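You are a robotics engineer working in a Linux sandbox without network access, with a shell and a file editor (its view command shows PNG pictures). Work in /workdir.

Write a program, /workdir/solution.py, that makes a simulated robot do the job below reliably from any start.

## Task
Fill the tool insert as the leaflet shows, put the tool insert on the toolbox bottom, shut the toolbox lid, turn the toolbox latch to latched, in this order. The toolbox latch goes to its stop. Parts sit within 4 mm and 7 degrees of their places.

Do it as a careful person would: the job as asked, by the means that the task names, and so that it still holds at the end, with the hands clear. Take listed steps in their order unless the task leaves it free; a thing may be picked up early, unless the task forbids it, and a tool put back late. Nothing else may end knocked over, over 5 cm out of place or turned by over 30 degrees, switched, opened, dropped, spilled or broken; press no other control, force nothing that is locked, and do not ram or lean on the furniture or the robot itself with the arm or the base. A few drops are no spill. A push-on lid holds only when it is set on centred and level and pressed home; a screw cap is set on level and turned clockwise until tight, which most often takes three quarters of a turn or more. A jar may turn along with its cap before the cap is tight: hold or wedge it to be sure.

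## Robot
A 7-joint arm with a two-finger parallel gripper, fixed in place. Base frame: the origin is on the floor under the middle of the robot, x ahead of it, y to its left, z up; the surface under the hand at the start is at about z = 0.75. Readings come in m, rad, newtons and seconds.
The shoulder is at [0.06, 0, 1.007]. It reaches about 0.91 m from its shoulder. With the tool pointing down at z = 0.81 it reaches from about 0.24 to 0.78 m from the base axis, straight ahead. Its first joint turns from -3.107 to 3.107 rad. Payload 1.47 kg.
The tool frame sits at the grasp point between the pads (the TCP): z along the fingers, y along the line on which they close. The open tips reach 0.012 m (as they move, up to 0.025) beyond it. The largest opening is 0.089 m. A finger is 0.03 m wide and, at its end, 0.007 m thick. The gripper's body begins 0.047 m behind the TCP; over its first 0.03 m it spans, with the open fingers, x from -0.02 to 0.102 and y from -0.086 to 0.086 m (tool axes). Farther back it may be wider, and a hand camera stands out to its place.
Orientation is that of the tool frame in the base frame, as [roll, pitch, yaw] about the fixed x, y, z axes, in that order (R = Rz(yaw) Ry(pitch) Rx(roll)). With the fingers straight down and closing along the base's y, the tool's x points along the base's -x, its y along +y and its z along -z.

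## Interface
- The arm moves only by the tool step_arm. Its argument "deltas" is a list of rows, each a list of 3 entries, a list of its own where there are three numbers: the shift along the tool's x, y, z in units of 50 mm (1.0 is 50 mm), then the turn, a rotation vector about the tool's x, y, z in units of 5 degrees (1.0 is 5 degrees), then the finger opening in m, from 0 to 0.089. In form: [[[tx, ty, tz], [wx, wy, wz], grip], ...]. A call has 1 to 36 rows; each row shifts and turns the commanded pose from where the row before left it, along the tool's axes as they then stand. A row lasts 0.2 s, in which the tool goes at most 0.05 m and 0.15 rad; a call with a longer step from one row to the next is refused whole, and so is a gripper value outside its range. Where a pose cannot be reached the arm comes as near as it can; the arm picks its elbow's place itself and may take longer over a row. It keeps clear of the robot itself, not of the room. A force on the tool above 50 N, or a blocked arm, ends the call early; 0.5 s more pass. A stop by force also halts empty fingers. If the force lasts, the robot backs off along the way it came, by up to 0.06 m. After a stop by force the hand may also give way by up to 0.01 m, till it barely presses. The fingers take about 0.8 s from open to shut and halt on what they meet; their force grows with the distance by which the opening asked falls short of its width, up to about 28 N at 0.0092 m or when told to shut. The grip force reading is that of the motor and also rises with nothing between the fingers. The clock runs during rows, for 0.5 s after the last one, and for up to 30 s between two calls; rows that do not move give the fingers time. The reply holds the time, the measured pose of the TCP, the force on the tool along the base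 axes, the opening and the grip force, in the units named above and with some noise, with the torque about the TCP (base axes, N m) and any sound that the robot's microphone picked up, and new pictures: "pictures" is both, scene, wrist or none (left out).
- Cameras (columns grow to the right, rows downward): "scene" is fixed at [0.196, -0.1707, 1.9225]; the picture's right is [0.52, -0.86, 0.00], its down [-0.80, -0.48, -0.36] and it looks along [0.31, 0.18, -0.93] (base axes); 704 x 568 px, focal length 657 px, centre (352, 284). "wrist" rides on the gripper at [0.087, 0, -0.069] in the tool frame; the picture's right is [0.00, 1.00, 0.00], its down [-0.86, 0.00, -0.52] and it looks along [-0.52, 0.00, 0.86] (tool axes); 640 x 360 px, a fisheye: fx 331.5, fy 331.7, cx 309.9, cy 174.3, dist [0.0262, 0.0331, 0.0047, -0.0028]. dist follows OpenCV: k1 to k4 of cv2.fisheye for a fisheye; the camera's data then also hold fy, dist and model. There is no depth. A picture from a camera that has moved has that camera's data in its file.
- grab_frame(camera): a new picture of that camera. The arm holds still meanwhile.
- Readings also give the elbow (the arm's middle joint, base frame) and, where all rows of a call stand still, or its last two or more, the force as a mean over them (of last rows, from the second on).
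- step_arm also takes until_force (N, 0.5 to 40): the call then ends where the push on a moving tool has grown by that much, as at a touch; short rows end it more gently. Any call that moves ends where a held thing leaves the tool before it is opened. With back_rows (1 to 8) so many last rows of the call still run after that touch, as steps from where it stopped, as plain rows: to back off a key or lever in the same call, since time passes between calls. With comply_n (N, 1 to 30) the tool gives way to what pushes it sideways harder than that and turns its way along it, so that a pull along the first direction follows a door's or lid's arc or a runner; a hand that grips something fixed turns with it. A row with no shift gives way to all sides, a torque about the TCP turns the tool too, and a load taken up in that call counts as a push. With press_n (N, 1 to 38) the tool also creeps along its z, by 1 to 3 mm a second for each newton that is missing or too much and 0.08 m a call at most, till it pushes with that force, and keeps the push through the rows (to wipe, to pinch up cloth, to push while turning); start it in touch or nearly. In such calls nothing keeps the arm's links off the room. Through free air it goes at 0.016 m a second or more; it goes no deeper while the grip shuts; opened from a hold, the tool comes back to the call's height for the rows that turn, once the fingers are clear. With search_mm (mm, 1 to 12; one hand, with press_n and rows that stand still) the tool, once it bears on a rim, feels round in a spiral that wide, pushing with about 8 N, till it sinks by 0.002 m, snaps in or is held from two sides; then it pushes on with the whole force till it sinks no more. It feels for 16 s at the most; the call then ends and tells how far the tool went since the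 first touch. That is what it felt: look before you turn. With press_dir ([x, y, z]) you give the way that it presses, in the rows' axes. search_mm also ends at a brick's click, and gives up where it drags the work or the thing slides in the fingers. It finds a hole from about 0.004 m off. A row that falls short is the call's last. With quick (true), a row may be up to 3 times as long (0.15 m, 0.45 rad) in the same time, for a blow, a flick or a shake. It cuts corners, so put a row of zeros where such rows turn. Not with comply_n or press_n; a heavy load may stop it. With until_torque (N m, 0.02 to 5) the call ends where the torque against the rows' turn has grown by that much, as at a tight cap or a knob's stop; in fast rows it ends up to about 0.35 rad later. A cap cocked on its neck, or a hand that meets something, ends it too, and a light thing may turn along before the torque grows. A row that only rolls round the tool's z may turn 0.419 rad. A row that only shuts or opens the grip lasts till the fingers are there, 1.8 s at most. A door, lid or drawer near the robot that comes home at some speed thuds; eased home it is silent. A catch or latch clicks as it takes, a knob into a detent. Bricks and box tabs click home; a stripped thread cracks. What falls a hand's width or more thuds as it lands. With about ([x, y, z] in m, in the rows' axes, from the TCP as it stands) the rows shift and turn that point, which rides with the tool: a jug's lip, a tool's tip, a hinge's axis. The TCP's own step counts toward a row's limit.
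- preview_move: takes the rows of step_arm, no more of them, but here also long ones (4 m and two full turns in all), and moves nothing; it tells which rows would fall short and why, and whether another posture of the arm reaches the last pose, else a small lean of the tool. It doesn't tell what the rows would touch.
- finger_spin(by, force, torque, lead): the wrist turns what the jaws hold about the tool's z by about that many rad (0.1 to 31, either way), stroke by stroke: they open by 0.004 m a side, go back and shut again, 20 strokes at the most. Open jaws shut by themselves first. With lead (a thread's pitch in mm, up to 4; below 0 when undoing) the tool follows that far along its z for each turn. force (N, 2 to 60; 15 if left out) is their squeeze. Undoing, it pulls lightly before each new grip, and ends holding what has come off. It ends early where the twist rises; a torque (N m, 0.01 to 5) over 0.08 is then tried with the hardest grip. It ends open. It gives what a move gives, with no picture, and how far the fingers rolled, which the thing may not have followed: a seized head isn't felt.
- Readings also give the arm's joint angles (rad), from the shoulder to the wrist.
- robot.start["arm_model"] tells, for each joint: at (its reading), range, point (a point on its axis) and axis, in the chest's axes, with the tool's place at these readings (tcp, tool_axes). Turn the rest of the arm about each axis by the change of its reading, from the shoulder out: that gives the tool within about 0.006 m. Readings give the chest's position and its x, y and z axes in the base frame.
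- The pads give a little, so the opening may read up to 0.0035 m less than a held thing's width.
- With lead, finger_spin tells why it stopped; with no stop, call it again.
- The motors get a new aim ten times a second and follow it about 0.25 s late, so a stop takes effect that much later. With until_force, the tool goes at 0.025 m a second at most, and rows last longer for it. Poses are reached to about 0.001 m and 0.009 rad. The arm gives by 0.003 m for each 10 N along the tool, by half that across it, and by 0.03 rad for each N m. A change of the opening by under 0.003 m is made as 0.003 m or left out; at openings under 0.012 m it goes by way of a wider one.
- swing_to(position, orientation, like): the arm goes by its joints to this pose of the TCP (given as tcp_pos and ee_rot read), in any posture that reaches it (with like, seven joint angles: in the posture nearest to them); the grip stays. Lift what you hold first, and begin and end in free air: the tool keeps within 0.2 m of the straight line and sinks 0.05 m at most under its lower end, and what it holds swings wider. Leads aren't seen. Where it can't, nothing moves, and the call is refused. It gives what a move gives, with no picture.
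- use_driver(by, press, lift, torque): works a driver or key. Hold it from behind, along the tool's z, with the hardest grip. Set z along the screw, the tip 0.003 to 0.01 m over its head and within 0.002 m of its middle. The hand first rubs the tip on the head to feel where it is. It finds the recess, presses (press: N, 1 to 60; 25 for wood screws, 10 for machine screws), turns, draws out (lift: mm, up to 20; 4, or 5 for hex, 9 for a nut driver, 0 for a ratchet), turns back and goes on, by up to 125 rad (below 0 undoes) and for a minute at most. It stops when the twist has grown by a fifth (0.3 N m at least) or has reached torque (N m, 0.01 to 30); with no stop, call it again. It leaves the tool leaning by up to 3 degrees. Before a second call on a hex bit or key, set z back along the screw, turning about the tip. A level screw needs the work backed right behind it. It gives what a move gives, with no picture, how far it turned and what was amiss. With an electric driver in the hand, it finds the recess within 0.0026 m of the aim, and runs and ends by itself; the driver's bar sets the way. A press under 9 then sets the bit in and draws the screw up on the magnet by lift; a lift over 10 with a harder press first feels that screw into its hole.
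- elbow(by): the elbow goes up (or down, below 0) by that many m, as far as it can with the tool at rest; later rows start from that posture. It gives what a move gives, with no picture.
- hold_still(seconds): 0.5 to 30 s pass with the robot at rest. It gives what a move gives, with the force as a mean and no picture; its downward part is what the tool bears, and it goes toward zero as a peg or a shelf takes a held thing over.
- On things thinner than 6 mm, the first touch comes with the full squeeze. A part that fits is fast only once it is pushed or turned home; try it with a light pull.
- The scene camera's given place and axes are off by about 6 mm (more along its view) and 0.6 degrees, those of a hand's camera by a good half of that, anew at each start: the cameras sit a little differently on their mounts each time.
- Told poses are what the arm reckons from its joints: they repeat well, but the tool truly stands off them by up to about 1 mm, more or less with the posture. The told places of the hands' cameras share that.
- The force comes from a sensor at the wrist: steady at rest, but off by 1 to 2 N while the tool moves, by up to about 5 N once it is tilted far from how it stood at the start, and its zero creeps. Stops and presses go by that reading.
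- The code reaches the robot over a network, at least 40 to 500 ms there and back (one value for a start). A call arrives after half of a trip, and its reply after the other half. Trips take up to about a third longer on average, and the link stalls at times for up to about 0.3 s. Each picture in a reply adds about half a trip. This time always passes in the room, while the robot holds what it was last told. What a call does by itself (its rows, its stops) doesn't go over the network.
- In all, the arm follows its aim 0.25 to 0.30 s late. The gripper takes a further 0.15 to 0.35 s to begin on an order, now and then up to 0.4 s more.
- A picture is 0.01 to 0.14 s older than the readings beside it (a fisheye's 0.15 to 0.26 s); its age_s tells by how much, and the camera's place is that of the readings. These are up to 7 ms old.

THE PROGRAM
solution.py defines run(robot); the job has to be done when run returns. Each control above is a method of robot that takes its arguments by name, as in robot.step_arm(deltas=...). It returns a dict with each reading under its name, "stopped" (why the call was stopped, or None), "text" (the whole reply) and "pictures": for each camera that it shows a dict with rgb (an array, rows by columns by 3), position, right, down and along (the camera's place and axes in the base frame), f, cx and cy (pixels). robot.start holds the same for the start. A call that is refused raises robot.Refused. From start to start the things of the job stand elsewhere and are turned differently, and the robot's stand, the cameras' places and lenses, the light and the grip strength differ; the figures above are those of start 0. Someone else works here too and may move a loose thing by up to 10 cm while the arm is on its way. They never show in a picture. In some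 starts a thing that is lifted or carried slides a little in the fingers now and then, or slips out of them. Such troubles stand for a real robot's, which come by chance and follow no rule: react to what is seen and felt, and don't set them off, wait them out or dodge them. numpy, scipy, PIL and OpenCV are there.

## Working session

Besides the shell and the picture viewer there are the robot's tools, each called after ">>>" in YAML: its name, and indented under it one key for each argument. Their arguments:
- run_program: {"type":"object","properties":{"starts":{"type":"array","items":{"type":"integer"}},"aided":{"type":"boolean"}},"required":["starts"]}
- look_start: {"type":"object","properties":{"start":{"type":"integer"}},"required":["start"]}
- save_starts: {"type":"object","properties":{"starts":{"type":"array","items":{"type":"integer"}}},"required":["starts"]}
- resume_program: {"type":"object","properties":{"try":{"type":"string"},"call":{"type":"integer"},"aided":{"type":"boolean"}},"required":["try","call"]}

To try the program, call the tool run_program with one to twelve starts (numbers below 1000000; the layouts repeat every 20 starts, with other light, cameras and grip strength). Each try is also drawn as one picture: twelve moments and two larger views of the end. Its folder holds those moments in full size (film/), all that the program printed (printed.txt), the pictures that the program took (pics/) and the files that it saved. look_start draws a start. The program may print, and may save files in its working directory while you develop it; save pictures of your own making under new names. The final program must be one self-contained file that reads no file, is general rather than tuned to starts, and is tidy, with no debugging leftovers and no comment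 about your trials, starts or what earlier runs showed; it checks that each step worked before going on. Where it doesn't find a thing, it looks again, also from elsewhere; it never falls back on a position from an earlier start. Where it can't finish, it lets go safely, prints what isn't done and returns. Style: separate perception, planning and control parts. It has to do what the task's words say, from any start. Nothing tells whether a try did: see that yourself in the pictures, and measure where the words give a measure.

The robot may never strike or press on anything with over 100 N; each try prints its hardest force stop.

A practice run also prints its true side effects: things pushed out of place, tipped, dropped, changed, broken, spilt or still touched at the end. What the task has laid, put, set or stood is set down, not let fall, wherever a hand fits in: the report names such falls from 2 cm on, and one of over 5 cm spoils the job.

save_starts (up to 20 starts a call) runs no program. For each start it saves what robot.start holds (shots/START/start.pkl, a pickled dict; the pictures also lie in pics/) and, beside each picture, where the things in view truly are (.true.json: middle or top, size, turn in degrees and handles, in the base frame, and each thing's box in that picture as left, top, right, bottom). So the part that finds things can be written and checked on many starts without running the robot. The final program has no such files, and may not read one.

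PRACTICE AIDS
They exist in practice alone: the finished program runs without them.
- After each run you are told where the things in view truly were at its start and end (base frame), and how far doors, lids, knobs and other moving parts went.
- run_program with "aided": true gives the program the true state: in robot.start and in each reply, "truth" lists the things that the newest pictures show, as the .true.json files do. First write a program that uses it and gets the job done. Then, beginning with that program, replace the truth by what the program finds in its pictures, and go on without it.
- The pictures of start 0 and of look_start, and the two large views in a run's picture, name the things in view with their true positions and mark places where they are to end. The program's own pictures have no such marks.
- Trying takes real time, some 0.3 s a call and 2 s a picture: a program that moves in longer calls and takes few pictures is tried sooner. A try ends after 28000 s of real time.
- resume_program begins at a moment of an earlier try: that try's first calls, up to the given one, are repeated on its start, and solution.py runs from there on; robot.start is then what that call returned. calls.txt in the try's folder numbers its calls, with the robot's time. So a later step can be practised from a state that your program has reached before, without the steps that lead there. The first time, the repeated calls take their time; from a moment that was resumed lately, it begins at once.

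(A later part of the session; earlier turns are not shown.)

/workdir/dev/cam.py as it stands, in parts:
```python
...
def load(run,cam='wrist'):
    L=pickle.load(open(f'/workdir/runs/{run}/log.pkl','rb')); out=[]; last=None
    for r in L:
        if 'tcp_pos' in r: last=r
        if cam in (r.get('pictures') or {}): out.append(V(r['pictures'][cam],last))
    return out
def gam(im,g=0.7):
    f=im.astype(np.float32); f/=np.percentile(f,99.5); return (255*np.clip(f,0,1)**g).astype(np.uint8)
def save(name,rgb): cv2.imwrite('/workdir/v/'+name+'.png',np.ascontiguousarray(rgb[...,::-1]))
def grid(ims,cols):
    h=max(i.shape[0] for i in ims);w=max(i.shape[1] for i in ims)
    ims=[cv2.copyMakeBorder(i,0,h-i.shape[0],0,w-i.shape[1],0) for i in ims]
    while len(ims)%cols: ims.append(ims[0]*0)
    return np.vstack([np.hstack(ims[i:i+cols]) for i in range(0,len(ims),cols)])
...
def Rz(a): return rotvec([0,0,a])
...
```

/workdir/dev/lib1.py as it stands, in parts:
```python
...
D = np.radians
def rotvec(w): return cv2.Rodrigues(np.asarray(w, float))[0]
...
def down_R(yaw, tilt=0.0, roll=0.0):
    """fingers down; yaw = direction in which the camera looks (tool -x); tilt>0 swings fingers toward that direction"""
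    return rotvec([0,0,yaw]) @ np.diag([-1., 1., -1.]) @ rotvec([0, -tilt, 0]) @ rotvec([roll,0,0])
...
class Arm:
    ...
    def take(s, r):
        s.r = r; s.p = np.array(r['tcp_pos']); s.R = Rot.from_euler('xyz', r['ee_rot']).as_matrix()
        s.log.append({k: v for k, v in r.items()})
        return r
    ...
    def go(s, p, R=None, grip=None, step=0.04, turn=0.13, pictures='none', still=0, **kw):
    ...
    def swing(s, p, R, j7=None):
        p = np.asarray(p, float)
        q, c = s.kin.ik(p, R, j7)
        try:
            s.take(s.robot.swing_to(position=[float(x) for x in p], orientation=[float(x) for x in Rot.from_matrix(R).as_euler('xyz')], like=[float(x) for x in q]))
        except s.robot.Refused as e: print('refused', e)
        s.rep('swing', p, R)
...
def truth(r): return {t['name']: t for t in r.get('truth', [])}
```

>>> run_program:
  starts: [9]
  aided: true

```text
start 9: the program ran to its end; ended at 63 s after 27 calls; force stops 0; side effects: none; picture: runs/007_start9/film.png
truly, at the start (base frame, m): tool insert middle [0.578, -0.098, 0.782], turned -83.0 degrees; big cross-head screwdriver middle [0.538, -0.32, 0.76], turned -72.0 degrees; mains tester screwdriver middle [0.627, -0.326, 0.756], turned -76.0 degrees; slim flat screwdriver middle [0.588, -0.49, 0.755], turned 89.0 degrees; slim cross-head screwdriver middle [0.538, -0.539, 0.755], turned 71.0 degrees; red wrench socket middle [0.749, -0.086, 0.771], turned -116.0 degrees; yellow wrench socket middle [0.692, -0.049, 0.771], turned -90.0 degrees; green wrench socket middle [0.748, -0.141, 0.771], turned -90.0 degrees; white wrench socket middle [0.692, -0.141, 0.771], turned -90.0 degrees; purple wrench socket middle [0.748, -0.049, 0.771], turned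 -90.0 degrees; pink wrench socket middle [0.692, -0.095, 0.771], turned -90.0 degrees; toolbox bottom top [0.633, 0.23, 0.754], turned -118.0 degrees; toolbox lid middle [0.761, 0.161, 0.897], turned to 120.0 degrees (shut 0.0, open 120.0); toolbox latch middle [0.574, 0.261, 0.81], turned to 160.0 degrees (shut 0.0, open 160.0); right tray link middle [0.617, 0.09, 0.851], turned to 120.0 degrees (shut 0.0, open 120.0)
truly, at the end (base frame, m): tool insert middle [0.578, -0.098, 0.782], turned -83.0 degrees; big cross-head screwdriver middle [0.538, -0.32, 0.76], turned -72.0 degrees; mains tester screwdriver middle [0.627, -0.326, 0.756], turned -76.0 degrees; slim flat screwdriver middle [0.588, -0.49, 0.755], turned 89.0 degrees; slim cross-head screwdriver middle [0.538, -0.539, 0.755], turned 71.0 degrees; red wrench socket middle [0.749, -0.086, 0.771], turned -116.0 degrees; yellow wrench socket middle [0.692, -0.049, 0.771], turned -90.0 degrees; green wrench socket middle [0.748, -0.141, 0.771], turned -90.0 degrees; white wrench socket middle [0.692, -0.141, 0.771], turned -90.0 degrees; purple wrench socket middle [0.748, -0.049, 0.771], turned -90.0 degrees; pink wrench socket middle [0.692, -0.095, 0.771], turned -90.0 degrees; toolbox lid middle [0.644, 0.222, 0.871], turned to -0.0 degrees (shut 0.0, open 120.0); toolbox latch middle [0.577, 0.26, 0.81], turned to 160.0 degrees (shut 0.0, open 160.0); toolbox handle middle [0.669, 0.208, 0.88], turned to -0.0 degrees (shut 0.0, open 90.0); toolbox middle [0.641, 0.224, 0.797], turned -119.0 degrees
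truly, parts that move: toolbox lid turns from 0 (shut) to 120 (open) degrees: 120 at the start, -0 to 120 on the way, -0 at the end; toolbox latch turns from 0 (shut) to 160 (open) degrees: 160 at the start, 160 to 160 on the way, 160 at the end; right tray link turns from 0 (shut) to 120 (open) degrees: 120 at the start, 87.8 to 120 on the way, 87.8 at the end; toolbox tray turns from 0 (shut) to 120 (open) degrees: 120 at the start, 37.5 to 120 on the way, 37.5 at the end; toolbox handle turns from 0 (shut) to 90 (open) degrees: 0.2 at the start, 0 to 0.2 on the way, -0 at the end
110 0.0341 [ 0.8 -2.1 -2.9] [ 0.6  0.5 -0.8] 111.1 [0.707, 0.19, 0.845] [] None
100 0.0341 [ 1.3 -1.8 -3.4] [ 0.7  0.2 -0.2] 102.0 [0.705, 0.19, 0.845] [] None
90 0.0341 [ 1.1 -1.2 -3.6] [ 0.2  0.3 -0.1] 98.0 [0.692, 0.197, 0.846] [] None
80 0.0341 [ 0.8 -1.3 -2.9] [1.  0.1 0. ] 97.4 [0.67, 0.209, 0.845] [] None
70 0.0341 [ 1.5 -3.6  6.1] [ 0.8 -0.1  7.7] 87.8 [0.67, 0.209, 0.845] [] None
60 0.0341 [ 0.3 -1.  -0.3] [-0.2  0.4  1.7] 51.4 [0.693, 0.196, 0.838] [] None
50 0.0341 [ 0.4 -0.3 -0.1] [-0.4  0.1  1.4] 37.5 [0.697, 0.194, 0.836] [] None
40 0.0341 [ 0.5 -1.8 -0.9] [-0.4  0.4  1.8] 25.5 [0.699, 0.193, 0.835] [] None
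30 0.0341 [ 0.7 -1.5 -1.6] [-0.5  0.6  2.1] 14.0 [0.701, 0.191, 0.834] [] None
20 0.0341 [ 0.4 -1.7 -1.8] [-0.9  0.6  1.7] 2.5 [0.704, 0.19, 0.833] [] None
10 0.0341 [ 1.7 -1.8 -2.5] [-0.4  0.5  0.8] 11.0 [0.709, 0.186, 0.845] ['heard: thud'] None
5 0.0341 [ 2.  -1.6 -2.8] [-0.4  0.5  1.2] 6.1 [0.709, 0.186, 0.845] [] None
0 0.0341 [ 2.1 -0.9 -2.1] [-0.3  0.5  1.8] 1.4 [0.709, 0.186, 0.845] [] None
refused it found no way there; nothing moved
```

```bash
cd /workdir/dev; python3 - <<'EOF'
from cam import *
L=pickle.load(open('../runs/007_start9/log.pkl','rb'));B=Rz(np.radians(-28.16))
for r in L[:20]:
    if 'moment' in r: print(r['t'],(B.T@r['wrist_force']).round(1),(B.T@r['moment']).round(2),r['finger_gap'],r['grasp_force'],np.round(r['joint angles'],2))
A=load('007_start9');S=load('007_start9','scene');print(len(A),len(S))
save('a',grid([gam(A[i].rgb,0.5) for i in (1,4,8,12,15,16,17,18)],3))
EOF
```

```text
0.0 [0. 0. 0.] [0. 0. 0.] 0.0889 0.0 [ 1.3  -0.7  -0.61  1.96 -0.39  1.77 -2.42]
5.2 [ 0.8 -1.6 -1.2] [ 0.16 -0.03  0.11] 0.0889 0.0 [ 0.44  0.43 -0.07  1.48 -0.78  0.84  1.3 ]
7.4 [ 0.6 -1.5 -1.3] [ 0.15 -0.05  0.1 ] 0.0451 0.1 [ 0.44  0.43 -0.07  1.48 -0.78  0.84  1.3 ]
9.6 [ 0.6 -1.8 -0.9] [ 0.18 -0.02  0.13] 0.0451 0.1 [ 0.39  0.56 -0.09  1.44 -0.79  0.74  1.32]
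12.3 [ 0.4 -1.6 -1. ] [ 0.15 -0.01  0.03] 0.0341 27.8 [ 0.39  0.55 -0.09  1.44 -0.79  0.73  1.32]
14.7 [ 0.8 -2.1 -2.9] [ 0.2  -0.01  0.21] 0.0341 26.8 [ 0.43  0.49 -0.09  1.51 -0.8   0.75  1.34]
17.1 [ 1.3 -1.8 -3.4] [ 0.16 -0.09  0.12] 0.0341 27.2 [ 0.46  0.43 -0.09  1.57 -0.82  0.78  1.38]
19.6 [ 1.1 -1.2 -3.6] [ 0.14 -0.04  0.09] 0.0341 27.4 [ 0.5   0.37 -0.08  1.64 -0.84  0.8   1.43]
22.1 [ 0.8 -1.3 -2.9] [ 0.15 -0.    0.08] 0.0341 27.6 [ 0.53  0.32 -0.07  1.7  -0.86  0.82  1.48]
24.5 [ 1.5 -3.6  6.1] [ 0.06 -0.18  0.09] 0.0341 27.5 [ 0.56  0.27 -0.06  1.77 -0.9   0.84  1.54]
27.0 [ 0.3 -1.  -0.3] [0.12 0.05 0.09] 0.0341 27.3 [ 0.59  0.25 -0.05  1.83 -0.92  0.84  1.6 ]
29.5 [ 0.4 -0.3 -0.1] [ 0.22 -0.04  0.13] 0.0341 27.5 [ 0.62  0.23 -0.04  1.89 -0.96  0.84  1.67]
32.0 [ 0.5 -1.8 -0.9] [ 0.16 -0.07  0.12] 0.0341 27.6 [ 0.67  0.22 -0.04  1.96 -1.08  0.86  1.83]
34.4 [ 0.7 -1.5 -1.6] [ 0.22 -0.04  0.17] 0.0341 28.0 [ 0.74  0.25 -0.04  2.02 -1.27  0.92  2.06]
36.9 [ 0.4 -1.7 -1.8] [ 0.16 -0.06  0.16] 0.0341 27.9 [ 0.81  0.31 -0.04  2.06 -1.42  1.02  2.26]
39.4 [ 1.7 -1.8 -2.5] [ 0.04 -0.12  0.1 ] 0.0341 28.1 [ 0.87  0.41 -0.04  2.07 -1.53  1.14  2.44]
41.5 [ 2.  -1.6 -2.8] [ 0.13 -0.09  0.16] 0.0341 27.9 [ 0.86  0.46 -0.    2.07 -1.58  1.21  2.5 ]
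43.6 [ 2.1 -0.9 -2.1] [ 0.02 -0.24  0.2 ] 0.0341 28.2 [ 0.89  0.53 -0.01  2.06 -1.62  1.28  2.58]
46.2 [ 1.8 -1.7 -2. ] [ 0.06 -0.17  0.17] 0.0444 0.1 [ 0.89  0.53 -0.01  2.06 -1.62  1.28  2.58]
47.5 [ 2.1 -1.5 -2.2] [ 0.06 -0.2   0.15] 0.0444 0.0 [ 0.95  0.49  0.04  2.09 -1.54  1.36  2.57]
19 16
```

View /workdir/v/a.png

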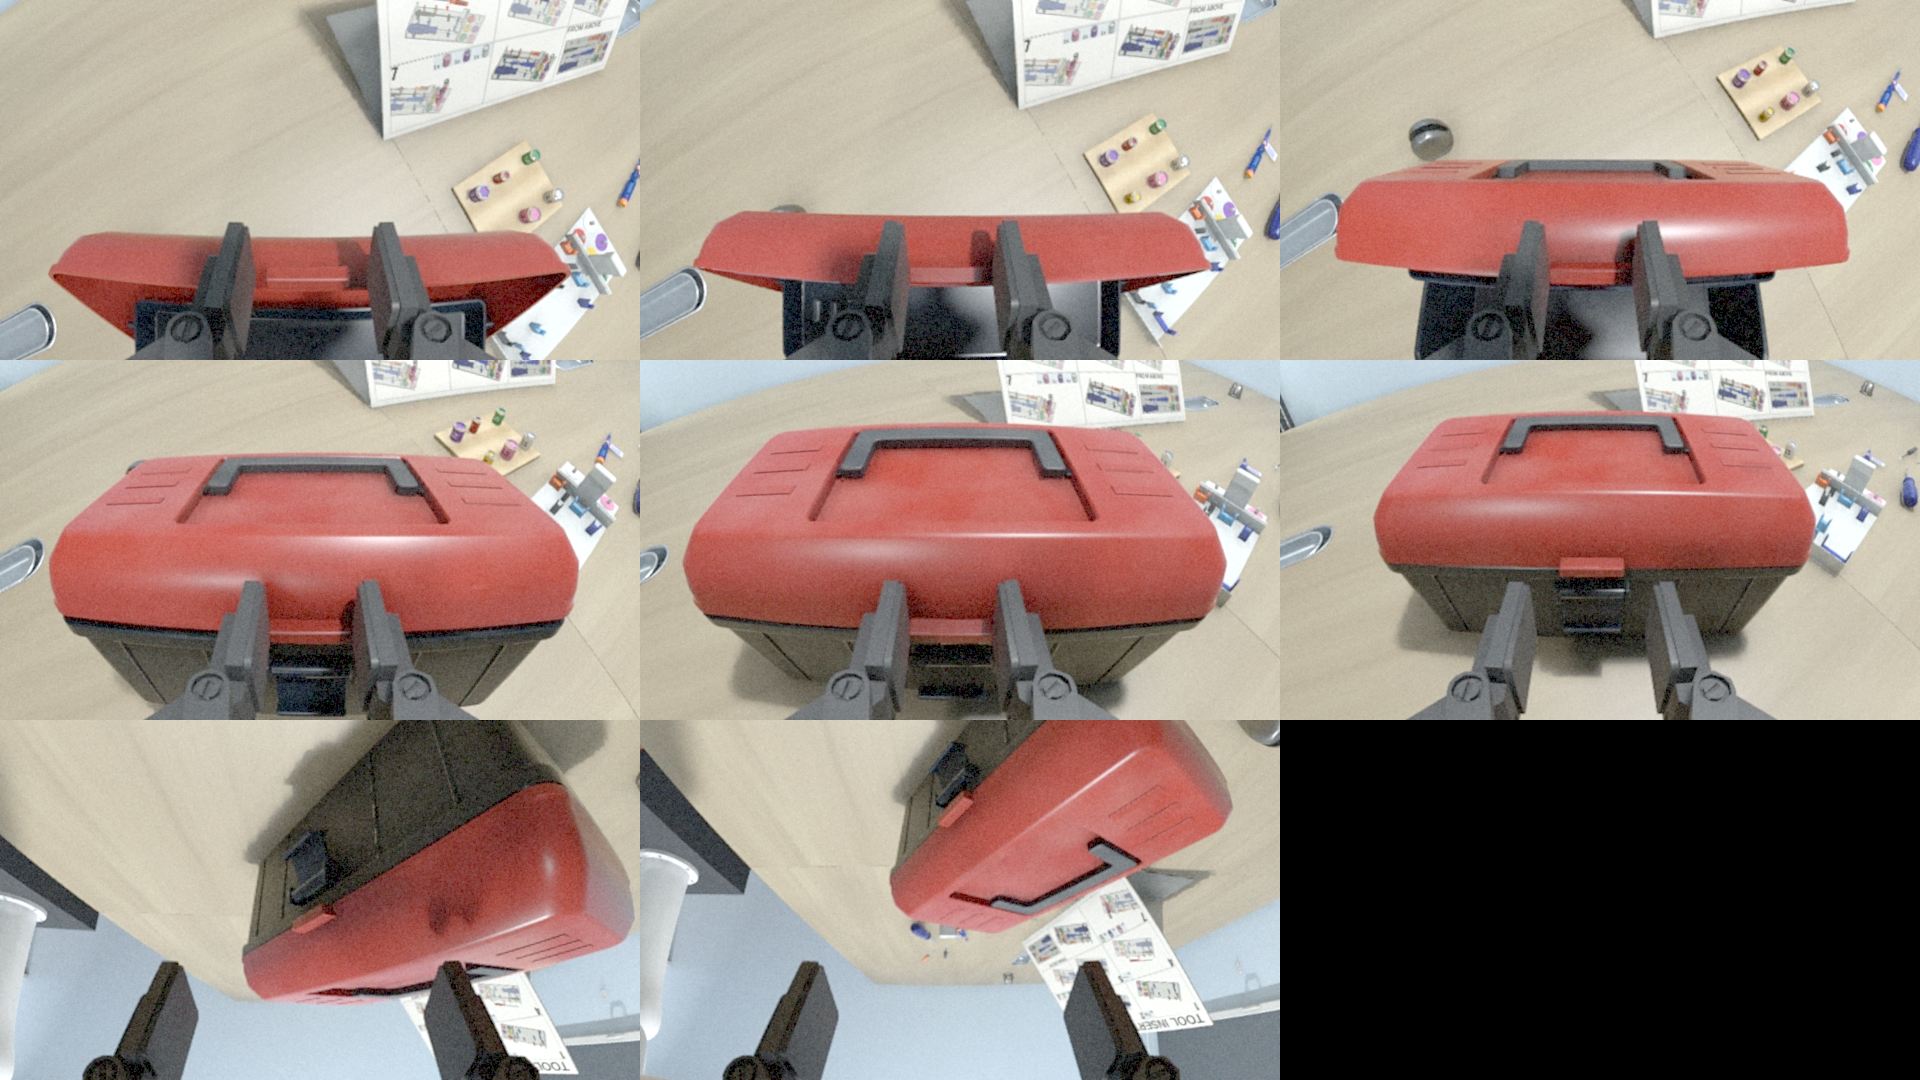

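```bash
cd /workdir/dev; cat > e4.py <<'EOF'
def run(robot):
    a = Arm(robot)
    c = np.array([0.633,0.2282]); yaw = D(-28.16); B = rotvec([0,0,yaw])
    W = lambda x,y,z: np.r_[c[:2],0] + B @ [x,y,z]
    def lid(ang, r, n, y=0):
        t = D(ang); return W(0.0855 - r*np.cos(t) + n*np.sin(t), y, 0.845 + r*np.sin(t) + n*np.cos(t))
    def pose(t):
        R = down_R(yaw+np.pi, -D(np.interp(t,[0,65,120],[80,100,45])))
        return lid(t,np.interp(t,[0,105,120],[0.1487,0.1487,0.1495]),0.0045) - R @ [-0.0125,0,0.0215], R
    def follow(fn, t0, t1, dt):
        rows=[]; p,R=fn(t0)
        for t in np.linspace(t0,t1,int(round(abs(t1-t0)/dt))+1)[1:]:
            q,Q = fn(t); rows += a.rows(q,Q,p0=p,R0=R); p,R=q,Q
        r=a.take(robot.step_arm(deltas=rows+[[[0,0,0],[0,0,0],a.grip]]*2, pictures='scene')); T=truth(r)
        print(t1, r['finger_gap'], (B.T@a.r['wrist_force']).round(1), (B.T@(a.p-p)*1000).round(1), T['toolbox lid']['now'], T['toolbox lid']['pivot'], T.get('toolbox latch',{}).get('now'), [l for l in a.r['text'].split('\n') if 'heard' in l or 'reach' in l], r['stopped'] or '')
    def lat(t):
        R = down_R(yaw+np.pi, -D(70-(160-t))); u = D(160-t+8)
        return W(-0.065-0.024*np.sin(u),0,0.828-0.024*np.cos(u)) - R @ [0.004,0,0.018], R
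    try:
        p,R = pose(120)
        a.swing(p-0.05*R[:,2]+[0,0,0.02], R); a.go(a.p, grip=0.045, still=3)
        a.go(p, R, step=0.01)
        ang = 120
        a.go(a.p, grip=0.031, still=4)
        for to in (105,90,75,60,45,30,15,0):
            follow(pose,ang,to,2.5); ang=to
        a.go(a.p, grip=0.05, still=5)
        a.go(a.p-0.03*a.R[:,2])
        p,R=lat(160)
        a.go(p-0.03*R[:,2],R); a.go(p,R,step=0.01,pictures='wrist')
        a.go(a.p, grip=0.033, still=4,pictures='wrist')
        follow(lat,160,130,3);follow(lat,130,100,3)
        a.go(a.p, grip=0.05, still=8,pictures='both'); print(truth(a.r)['toolbox latch'])
        a.go(a.p-0.03*a.R[:,2],pictures='both'); print(truth(a.r)['toolbox latch']['now'])
    finally:
        a.save()
EOF
cat lib1.py e4.py > ../solution.py
```

```text
(no output)
```

>>> run_program:
  starts: [9]
  aided: true

```text
start 9: the program ran to its end; ended at 53 s after 21 calls; force stops 0; side effects: none; picture: runs/008_start9/film.png
truly, at the start (base frame, m): tool insert middle [0.578, -0.098, 0.782], turned -83.0 degrees; big cross-head screwdriver middle [0.538, -0.32, 0.76], turned -72.0 degrees; mains tester screwdriver middle [0.627, -0.326, 0.756], turned -76.0 degrees; slim flat screwdriver middle [0.588, -0.49, 0.755], turned 89.0 degrees; slim cross-head screwdriver middle [0.538, -0.539, 0.755], turned 71.0 degrees; red wrench socket middle [0.749, -0.086, 0.771], turned -116.0 degrees; yellow wrench socket middle [0.692, -0.049, 0.771], turned -90.0 degrees; green wrench socket middle [0.748, -0.141, 0.771], turned -90.0 degrees; white wrench socket middle [0.692, -0.141, 0.771], turned -90.0 degrees; purple wrench socket middle [0.748, -0.049, 0.771], turned -90.0 degrees; pink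 wrench socket middle [0.692, -0.095, 0.771], turned -90.0 degrees; toolbox bottom top [0.633, 0.23, 0.754], turned -118.0 degrees; toolbox lid middle [0.761, 0.161, 0.897], turned to 120.0 degrees (shut 0.0, open 120.0); toolbox latch middle [0.574, 0.261, 0.81], turned to 160.0 degrees (shut 0.0, open 160.0); right tray link middle [0.617, 0.09, 0.851], turned to 120.0 degrees (shut 0.0, open 120.0)
truly, at the end (base frame, m): tool insert middle [0.578, -0.098, 0.782], turned -83.0 degrees; big cross-head screwdriver middle [0.538, -0.32, 0.76], turned -72.0 degrees; mains tester screwdriver middle [0.627, -0.326, 0.756], turned -76.0 degrees; slim flat screwdriver middle [0.588, -0.49, 0.755], turned 89.0 degrees; slim cross-head screwdriver middle [0.538, -0.539, 0.755], turned 71.0 degrees; red wrench socket middle [0.749, -0.086, 0.771], turned -116.0 degrees; yellow wrench socket middle [0.692, -0.049, 0.771], turned -90.0 degrees; green wrench socket middle [0.748, -0.141, 0.771], turned -90.0 degrees; white wrench socket middle [0.692, -0.141, 0.771], turned -90.0 degrees; purple wrench socket middle [0.748, -0.049, 0.771], turned -90.0 degrees; pink wrench socket middle [0.692, -0.095, 0.771], turned -90.0 degrees; toolbox lid middle [0.644, 0.222, 0.871], turned to -0.0 degrees (shut 0.0, open 120.0); toolbox latch middle [0.563, 0.266, 0.819], turned to 104.5 degrees (shut 0.0, open 160.0); toolbox middle [0.641, 0.224, 0.797], turned -118.0 degrees; toolbox handle middle [0.669, 0.209, 0.88], turned to -0.0 degrees (shut 0.0, open 90.0); socket board middle [0.72, -0.095, 0.754], turned -90.0 degrees
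truly, parts that move: toolbox lid turns from 0 (shut) to 120 (open) degrees: 120 at the start, 0 to 120 on the way, -0 at the end; toolbox latch turns from 0 (shut) to 160 (open) degrees: 160 at the start, 104.4 to 160 on the way, 104.5 at the end; right tray link turns from 0 (shut) to 120 (open) degrees: 120 at the start, 90.3 to 120 on the way, 90.3 at the end; toolbox tray turns from 0 (shut) to 120 (open) degrees: 120 at the start, 0 to 120 on the way, -0 at the end; toolbox handle turns from 0 (shut) to 90 (open) degrees: 0.1 at the start, -0 to 0.1 on the way, -0 at the end
105 0.0341 [ 1.9 -1.6 -1.3] [0.8 0.2 0.6] 105.3 [0.708, 0.189, 0.845] 160.0 [] 
90 0.0341 [ 2.  -1.3  0.4] [ 0.1 -0.2  0.8] 90.3 [0.708, 0.189, 0.845] 160.0 [] 
75 0.0341 [ 1.3 -2.6  1.2] [0.3 0.  1.4] 75.7 [0.708, 0.189, 0.845] 160.0 [] 
60 0.0341 [ 1.3 -2.   0.4] [-0.3  0.3  0.2] 58.9 [0.709, 0.188, 0.845] 160.0 [] 
45 0.0341 [ 1.  -2.1 -1.5] [ 0.   0.4 -0.6] 44.5 [0.71, 0.186, 0.845] 160.0 [] 
30 0.0341 [ 1.2 -2.4 -2.4] [ 0.1  0.4 -0.5] 29.8 [0.711, 0.186, 0.845] 160.0 [] 
15 0.0341 [ 1.3 -1.8 -2.3] [ 0.5  0.9 -0.8] 14.9 [0.711, 0.186, 0.845] 160.0 [] 
0 0.0341 [ 1.7 -1.9 -2.5] [ 0.5  0.6 -1.2] 0.0 [0.711, 0.185, 0.845] 160.0 ['heard: thud'] 
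130 0.0352 [ 1.7 -1.5  4.5] [ 0.6 -0.3  1.4] -0.0 [0.711, 0.185, 0.845] 130.9 [] 
100 0.0348 [ 0.4 -1.5  3.7] [ 0.4 -0.4  1. ] -0.0 [0.71, 0.187, 0.845] 104.4 [] 
{'name': 'toolbox latch', 'centre': [0.563, 0.266, 0.819], 'handles': [[0.556, 0.27, 0.814]], 'moves': 'turns', 'axis': [-0.47, -0.88, 0.0], 'pivot': [0.577, 0.258, 0.828], 'now': 104.5, 'shut_open': [0.0, 160.0]}
104.5
```

```bash
cd /workdir; ls; ls dev runs
```

```text
__pycache__
dev
pics
runs
shots
solution.py
start0
v
dev:
cal1.py
cal10.npy
cal2.py
cal9.npy
cam.py
e1.py
e2.py
e3.py
e4.py
kin_test.py
lib0.py
lib1.py
mont.py

runs:
002_start10
003_start10
004_start9
005_start9
006_start9
007_start9
008_start9
```

```bash
cd /workdir; cat dev/lib1.py dev/e4.py
```

```text
import numpy as np, pickle, cv2
from scipy.spatial.transform import Rotation as Rot
from scipy.optimize import least_squares
D = np.radians
def rotvec(w): return cv2.Rodrigues(np.asarray(w, float))[0]
def logrot(R): return Rot.from_matrix(R).as_rotvec()
def down_R(yaw, tilt=0.0, roll=0.0):
    """fingers down; yaw = direction in which the camera looks (tool -x); tilt>0 swings fingers toward that direction"""
    return rotvec([0,0,yaw]) @ np.diag([-1., 1., -1.]) @ rotvec([0, -tilt, 0]) @ rotvec([roll,0,0])
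CAM = np.array([0.087, 0, -0.069]); ALONG = np.array([-0.518, 0, 0.855])
class Kin:
    def __init__(s, start):
        m = start['arm_model']; s.at = np.array(m['at']); s.lim = np.array(m['range'])
        C = np.array(start['chest axes']).T; o = np.array(start['chest position'])
        s.P = np.array(m['point']) @ C.T + o; s.A = np.array(m['axis']) @ C.T; s.A /= np.linalg.norm(s.A, axis=1)[:, None]
        s.tcp = C @ m['tcp'] + o; s.T = C @ np.array(m['tool_axes']).T
    def fk(s, q):
        R = np.eye(3); t = np.zeros(3); P = []; A = []
        for i in range(7):
            P.append(R @ s.P[i] + t); A.append(R @ s.A[i])
            Ri = rotvec(s.A[i] * (q[i] - s.at[i])); t = t + R @ (s.P[i] - Ri @ s.P[i]); R = R @ Ri
        return R @ s.tcp + t, R @ s.T, np.array(P), np.array(A)
    def ik(s, p, R, j7=None, margin=0.25):
        best = None
        b = np.arctan2(p[1], p[0] - s.P[0][0])
        for sw in (0.0, 0.6, -0.6):
          for e in ((-1.6, 1.6) if j7 is None else (j7,)):
            q0 = np.array([b - sw*0.6, 0.5, sw, 1.5, -sw*0.5, 1.2, e])
            def f(q):
                pp, RR, _, _ = s.fk(q)
                over = np.maximum(0, np.maximum(s.lim[:,0] + margin - q, q - s.lim[:,1] + margin))
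                return np.r_[(pp - p) * 300, logrot(RR @ R.T) * 100, 0.1 * q[2], 0.02 * q[4], over * 3]
            r = least_squares(f, q0, bounds=(s.lim[:,0], s.lim[:,1]), max_nfev=60)
            if best is None or r.cost < best.cost: best = r
          if best.cost < 1e-3: break
        return best.x, best.cost
class Arm:
    def __init__(s, robot):
        s.robot = robot; s.log = []; s.grip = min(0.089, robot.start['finger_gap']); s.take(robot.start)
        s.kin = Kin(robot.start) if 'arm_model' in robot.start else None
    def take(s, r):
        s.r = r; s.p = np.array(r['tcp_pos']); s.R = Rot.from_euler('xyz', r['ee_rot']).as_matrix()
        s.log.append({k: v for k, v in r.items()})
        return r
    def rows(s, p, R, grip=None, step=0.04, turn=0.13, p0=None, R0=None):
        p0 = s.p if p0 is None else p0; R0 = s.R if R0 is None else R0
        if grip is not None: s.grip = grip
        w = logrot(R0.T @ R); d = np.asarray(p) - p0
        n = max(1, int(np.ceil(max(np.linalg.norm(d) / step, np.linalg.norm(w) / turn))))
        out = []; Rc = R0
        for i in range(n):
            out.append([list(map(float, Rc.T @ d / n / 0.05)), list(map(float, w / n / np.radians(5))), float(s.grip)])
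            Rc = Rc @ rotvec(w / n)
        return out
    def rep(s, tag, p, R):
        r = s.r
        print(file=open('p.txt','a'), *(tag, np.round(p,4), 'e', np.round((s.p-p)*1000,1), np.round(np.degrees(logrot(R.T@s.R)),2), 'F', r['wrist_force'], 'gap', r['finger_gap'], r['grasp_force'], 't', r['t'], 'q', np.round(r['joint angles'],2), r['stopped'] or ''))
    def go(s, p, R=None, grip=None, step=0.04, turn=0.13, pictures='none', still=0, **kw):
        R = s.R if R is None else R
        rows = s.rows(p, R, grip, step, turn) + [[[0,0,0],[0,0,0],float(s.grip)]]*still
        while rows:
            part, rows = rows[:36], rows[36:]
            r = s.take(s.robot.step_arm(deltas=part, pictures=pictures if not rows else 'none', **kw))
            if r['stopped']: break
        s.rep('go', p, R)
        return r
    def swing(s, p, R, j7=None):
        p = np.asarray(p, float)
        q, c = s.kin.ik(p, R, j7)
        try:
            s.take(s.robot.swing_to(position=[float(x) for x in p], orientation=[float(x) for x in Rot.from_matrix(R).as_euler('xyz')], like=[float(x) for x in q]))
        except s.robot.Refused as e: print('refused', e)
        s.rep('swing', p, R)
    def lookpose(s, target, dist, yaw, tilt=0.0, roll=0.0):
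        R = down_R(yaw, tilt, roll)
        return np.asarray(target) - R @ (ALONG * dist) - R @ CAM, R
    def look(s, target, dist, yaw, tilt=0.0, roll=0.0, **kw):
        return s.go(*s.lookpose(target, dist, yaw, tilt, roll), pictures='wrist', still=1, **kw)
    def snap(s, cam='wrist'):
        r = s.robot.grab_frame(camera=cam); s.log.append(dict(r)); return r
    def save(s): pickle.dump(s.log, open('log.pkl', 'wb'))
def truth(r): return {t['name']: t for t in r.get('truth', [])}
def run(robot):
    a = Arm(robot)
    c = np.array([0.633,0.2282]); yaw = D(-28.16); B = rotvec([0,0,yaw])
    W = lambda x,y,z: np.r_[c[:2],0] + B @ [x,y,z]
    def lid(ang, r, n, y=0):
        t = D(ang); return W(0.0855 - r*np.cos(t) + n*np.sin(t), y, 0.845 + r*np.sin(t) + n*np.cos(t))
    def pose(t):
        R = down_R(yaw+np.pi, -D(np.interp(t,[0,65,120],[80,100,45])))
        return lid(t,np.interp(t,[0,105,120],[0.1487,0.1487,0.1495]),0.0045) - R @ [-0.0125,0,0.0215], R
    def follow(fn, t0, t1, dt):
        rows=[]; p,R=fn(t0)
        for t in np.linspace(t0,t1,int(round(abs(t1-t0)/dt))+1)[1:]:
            q,Q = fn(t); rows += a.rows(q,Q,p0=p,R0=R); p,R=q,Q
        r=a.take(robot.step_arm(deltas=rows+[[[0,0,0],[0,0,0],a.grip]]*2, pictures='scene')); T=truth(r)
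        print(t1, r['finger_gap'], (B.T@a.r['wrist_force']).round(1), (B.T@(a.p-p)*1000).round(1), T['toolbox lid']['now'], T['toolbox lid']['pivot'], T.get('toolbox latch',{}).get('now'), [l for l in a.r['text'].split('\n') if 'heard' in l or 'reach' in l], r['stopped'] or '')
    def lat(t):
        R = down_R(yaw+np.pi, -D(70-(160-t))); u = D(160-t+8)
        return W(-0.065-0.024*np.sin(u),0,0.828-0.024*np.cos(u)) - R @ [0.004,0,0.018], R
    try:
        p,R = pose(120)
        a.swing(p-0.05*R[:,2]+[0,0,0.02], R); a.go(a.p, grip=0.045, still=3)
        a.go(p, R, step=0.01)
        ang = 120
        a.go(a.p, grip=0.031, still=4)
        for to in (105,90,75,60,45,30,15,0):
            follow(pose,ang,to,2.5); ang=to
        a.go(a.p, grip=0.05, still=5)
        a.go(a.p-0.03*a.R[:,2])
        p,R=lat(160)
        a.go(p-0.03*R[:,2],R); a.go(p,R,step=0.01,pictures='wrist')
        a.go(a.p, grip=0.033, still=4,pictures='wrist')
        follow(lat,160,130,3);follow(lat,130,100,3)
        a.go(a.p, grip=0.05, still=8,pictures='both'); print(truth(a.r)['toolbox latch'])
        a.go(a.p-0.03*a.R[:,2],pictures='both'); print(truth(a.r)['toolbox latch']['now'])
    finally:
        a.save()
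```

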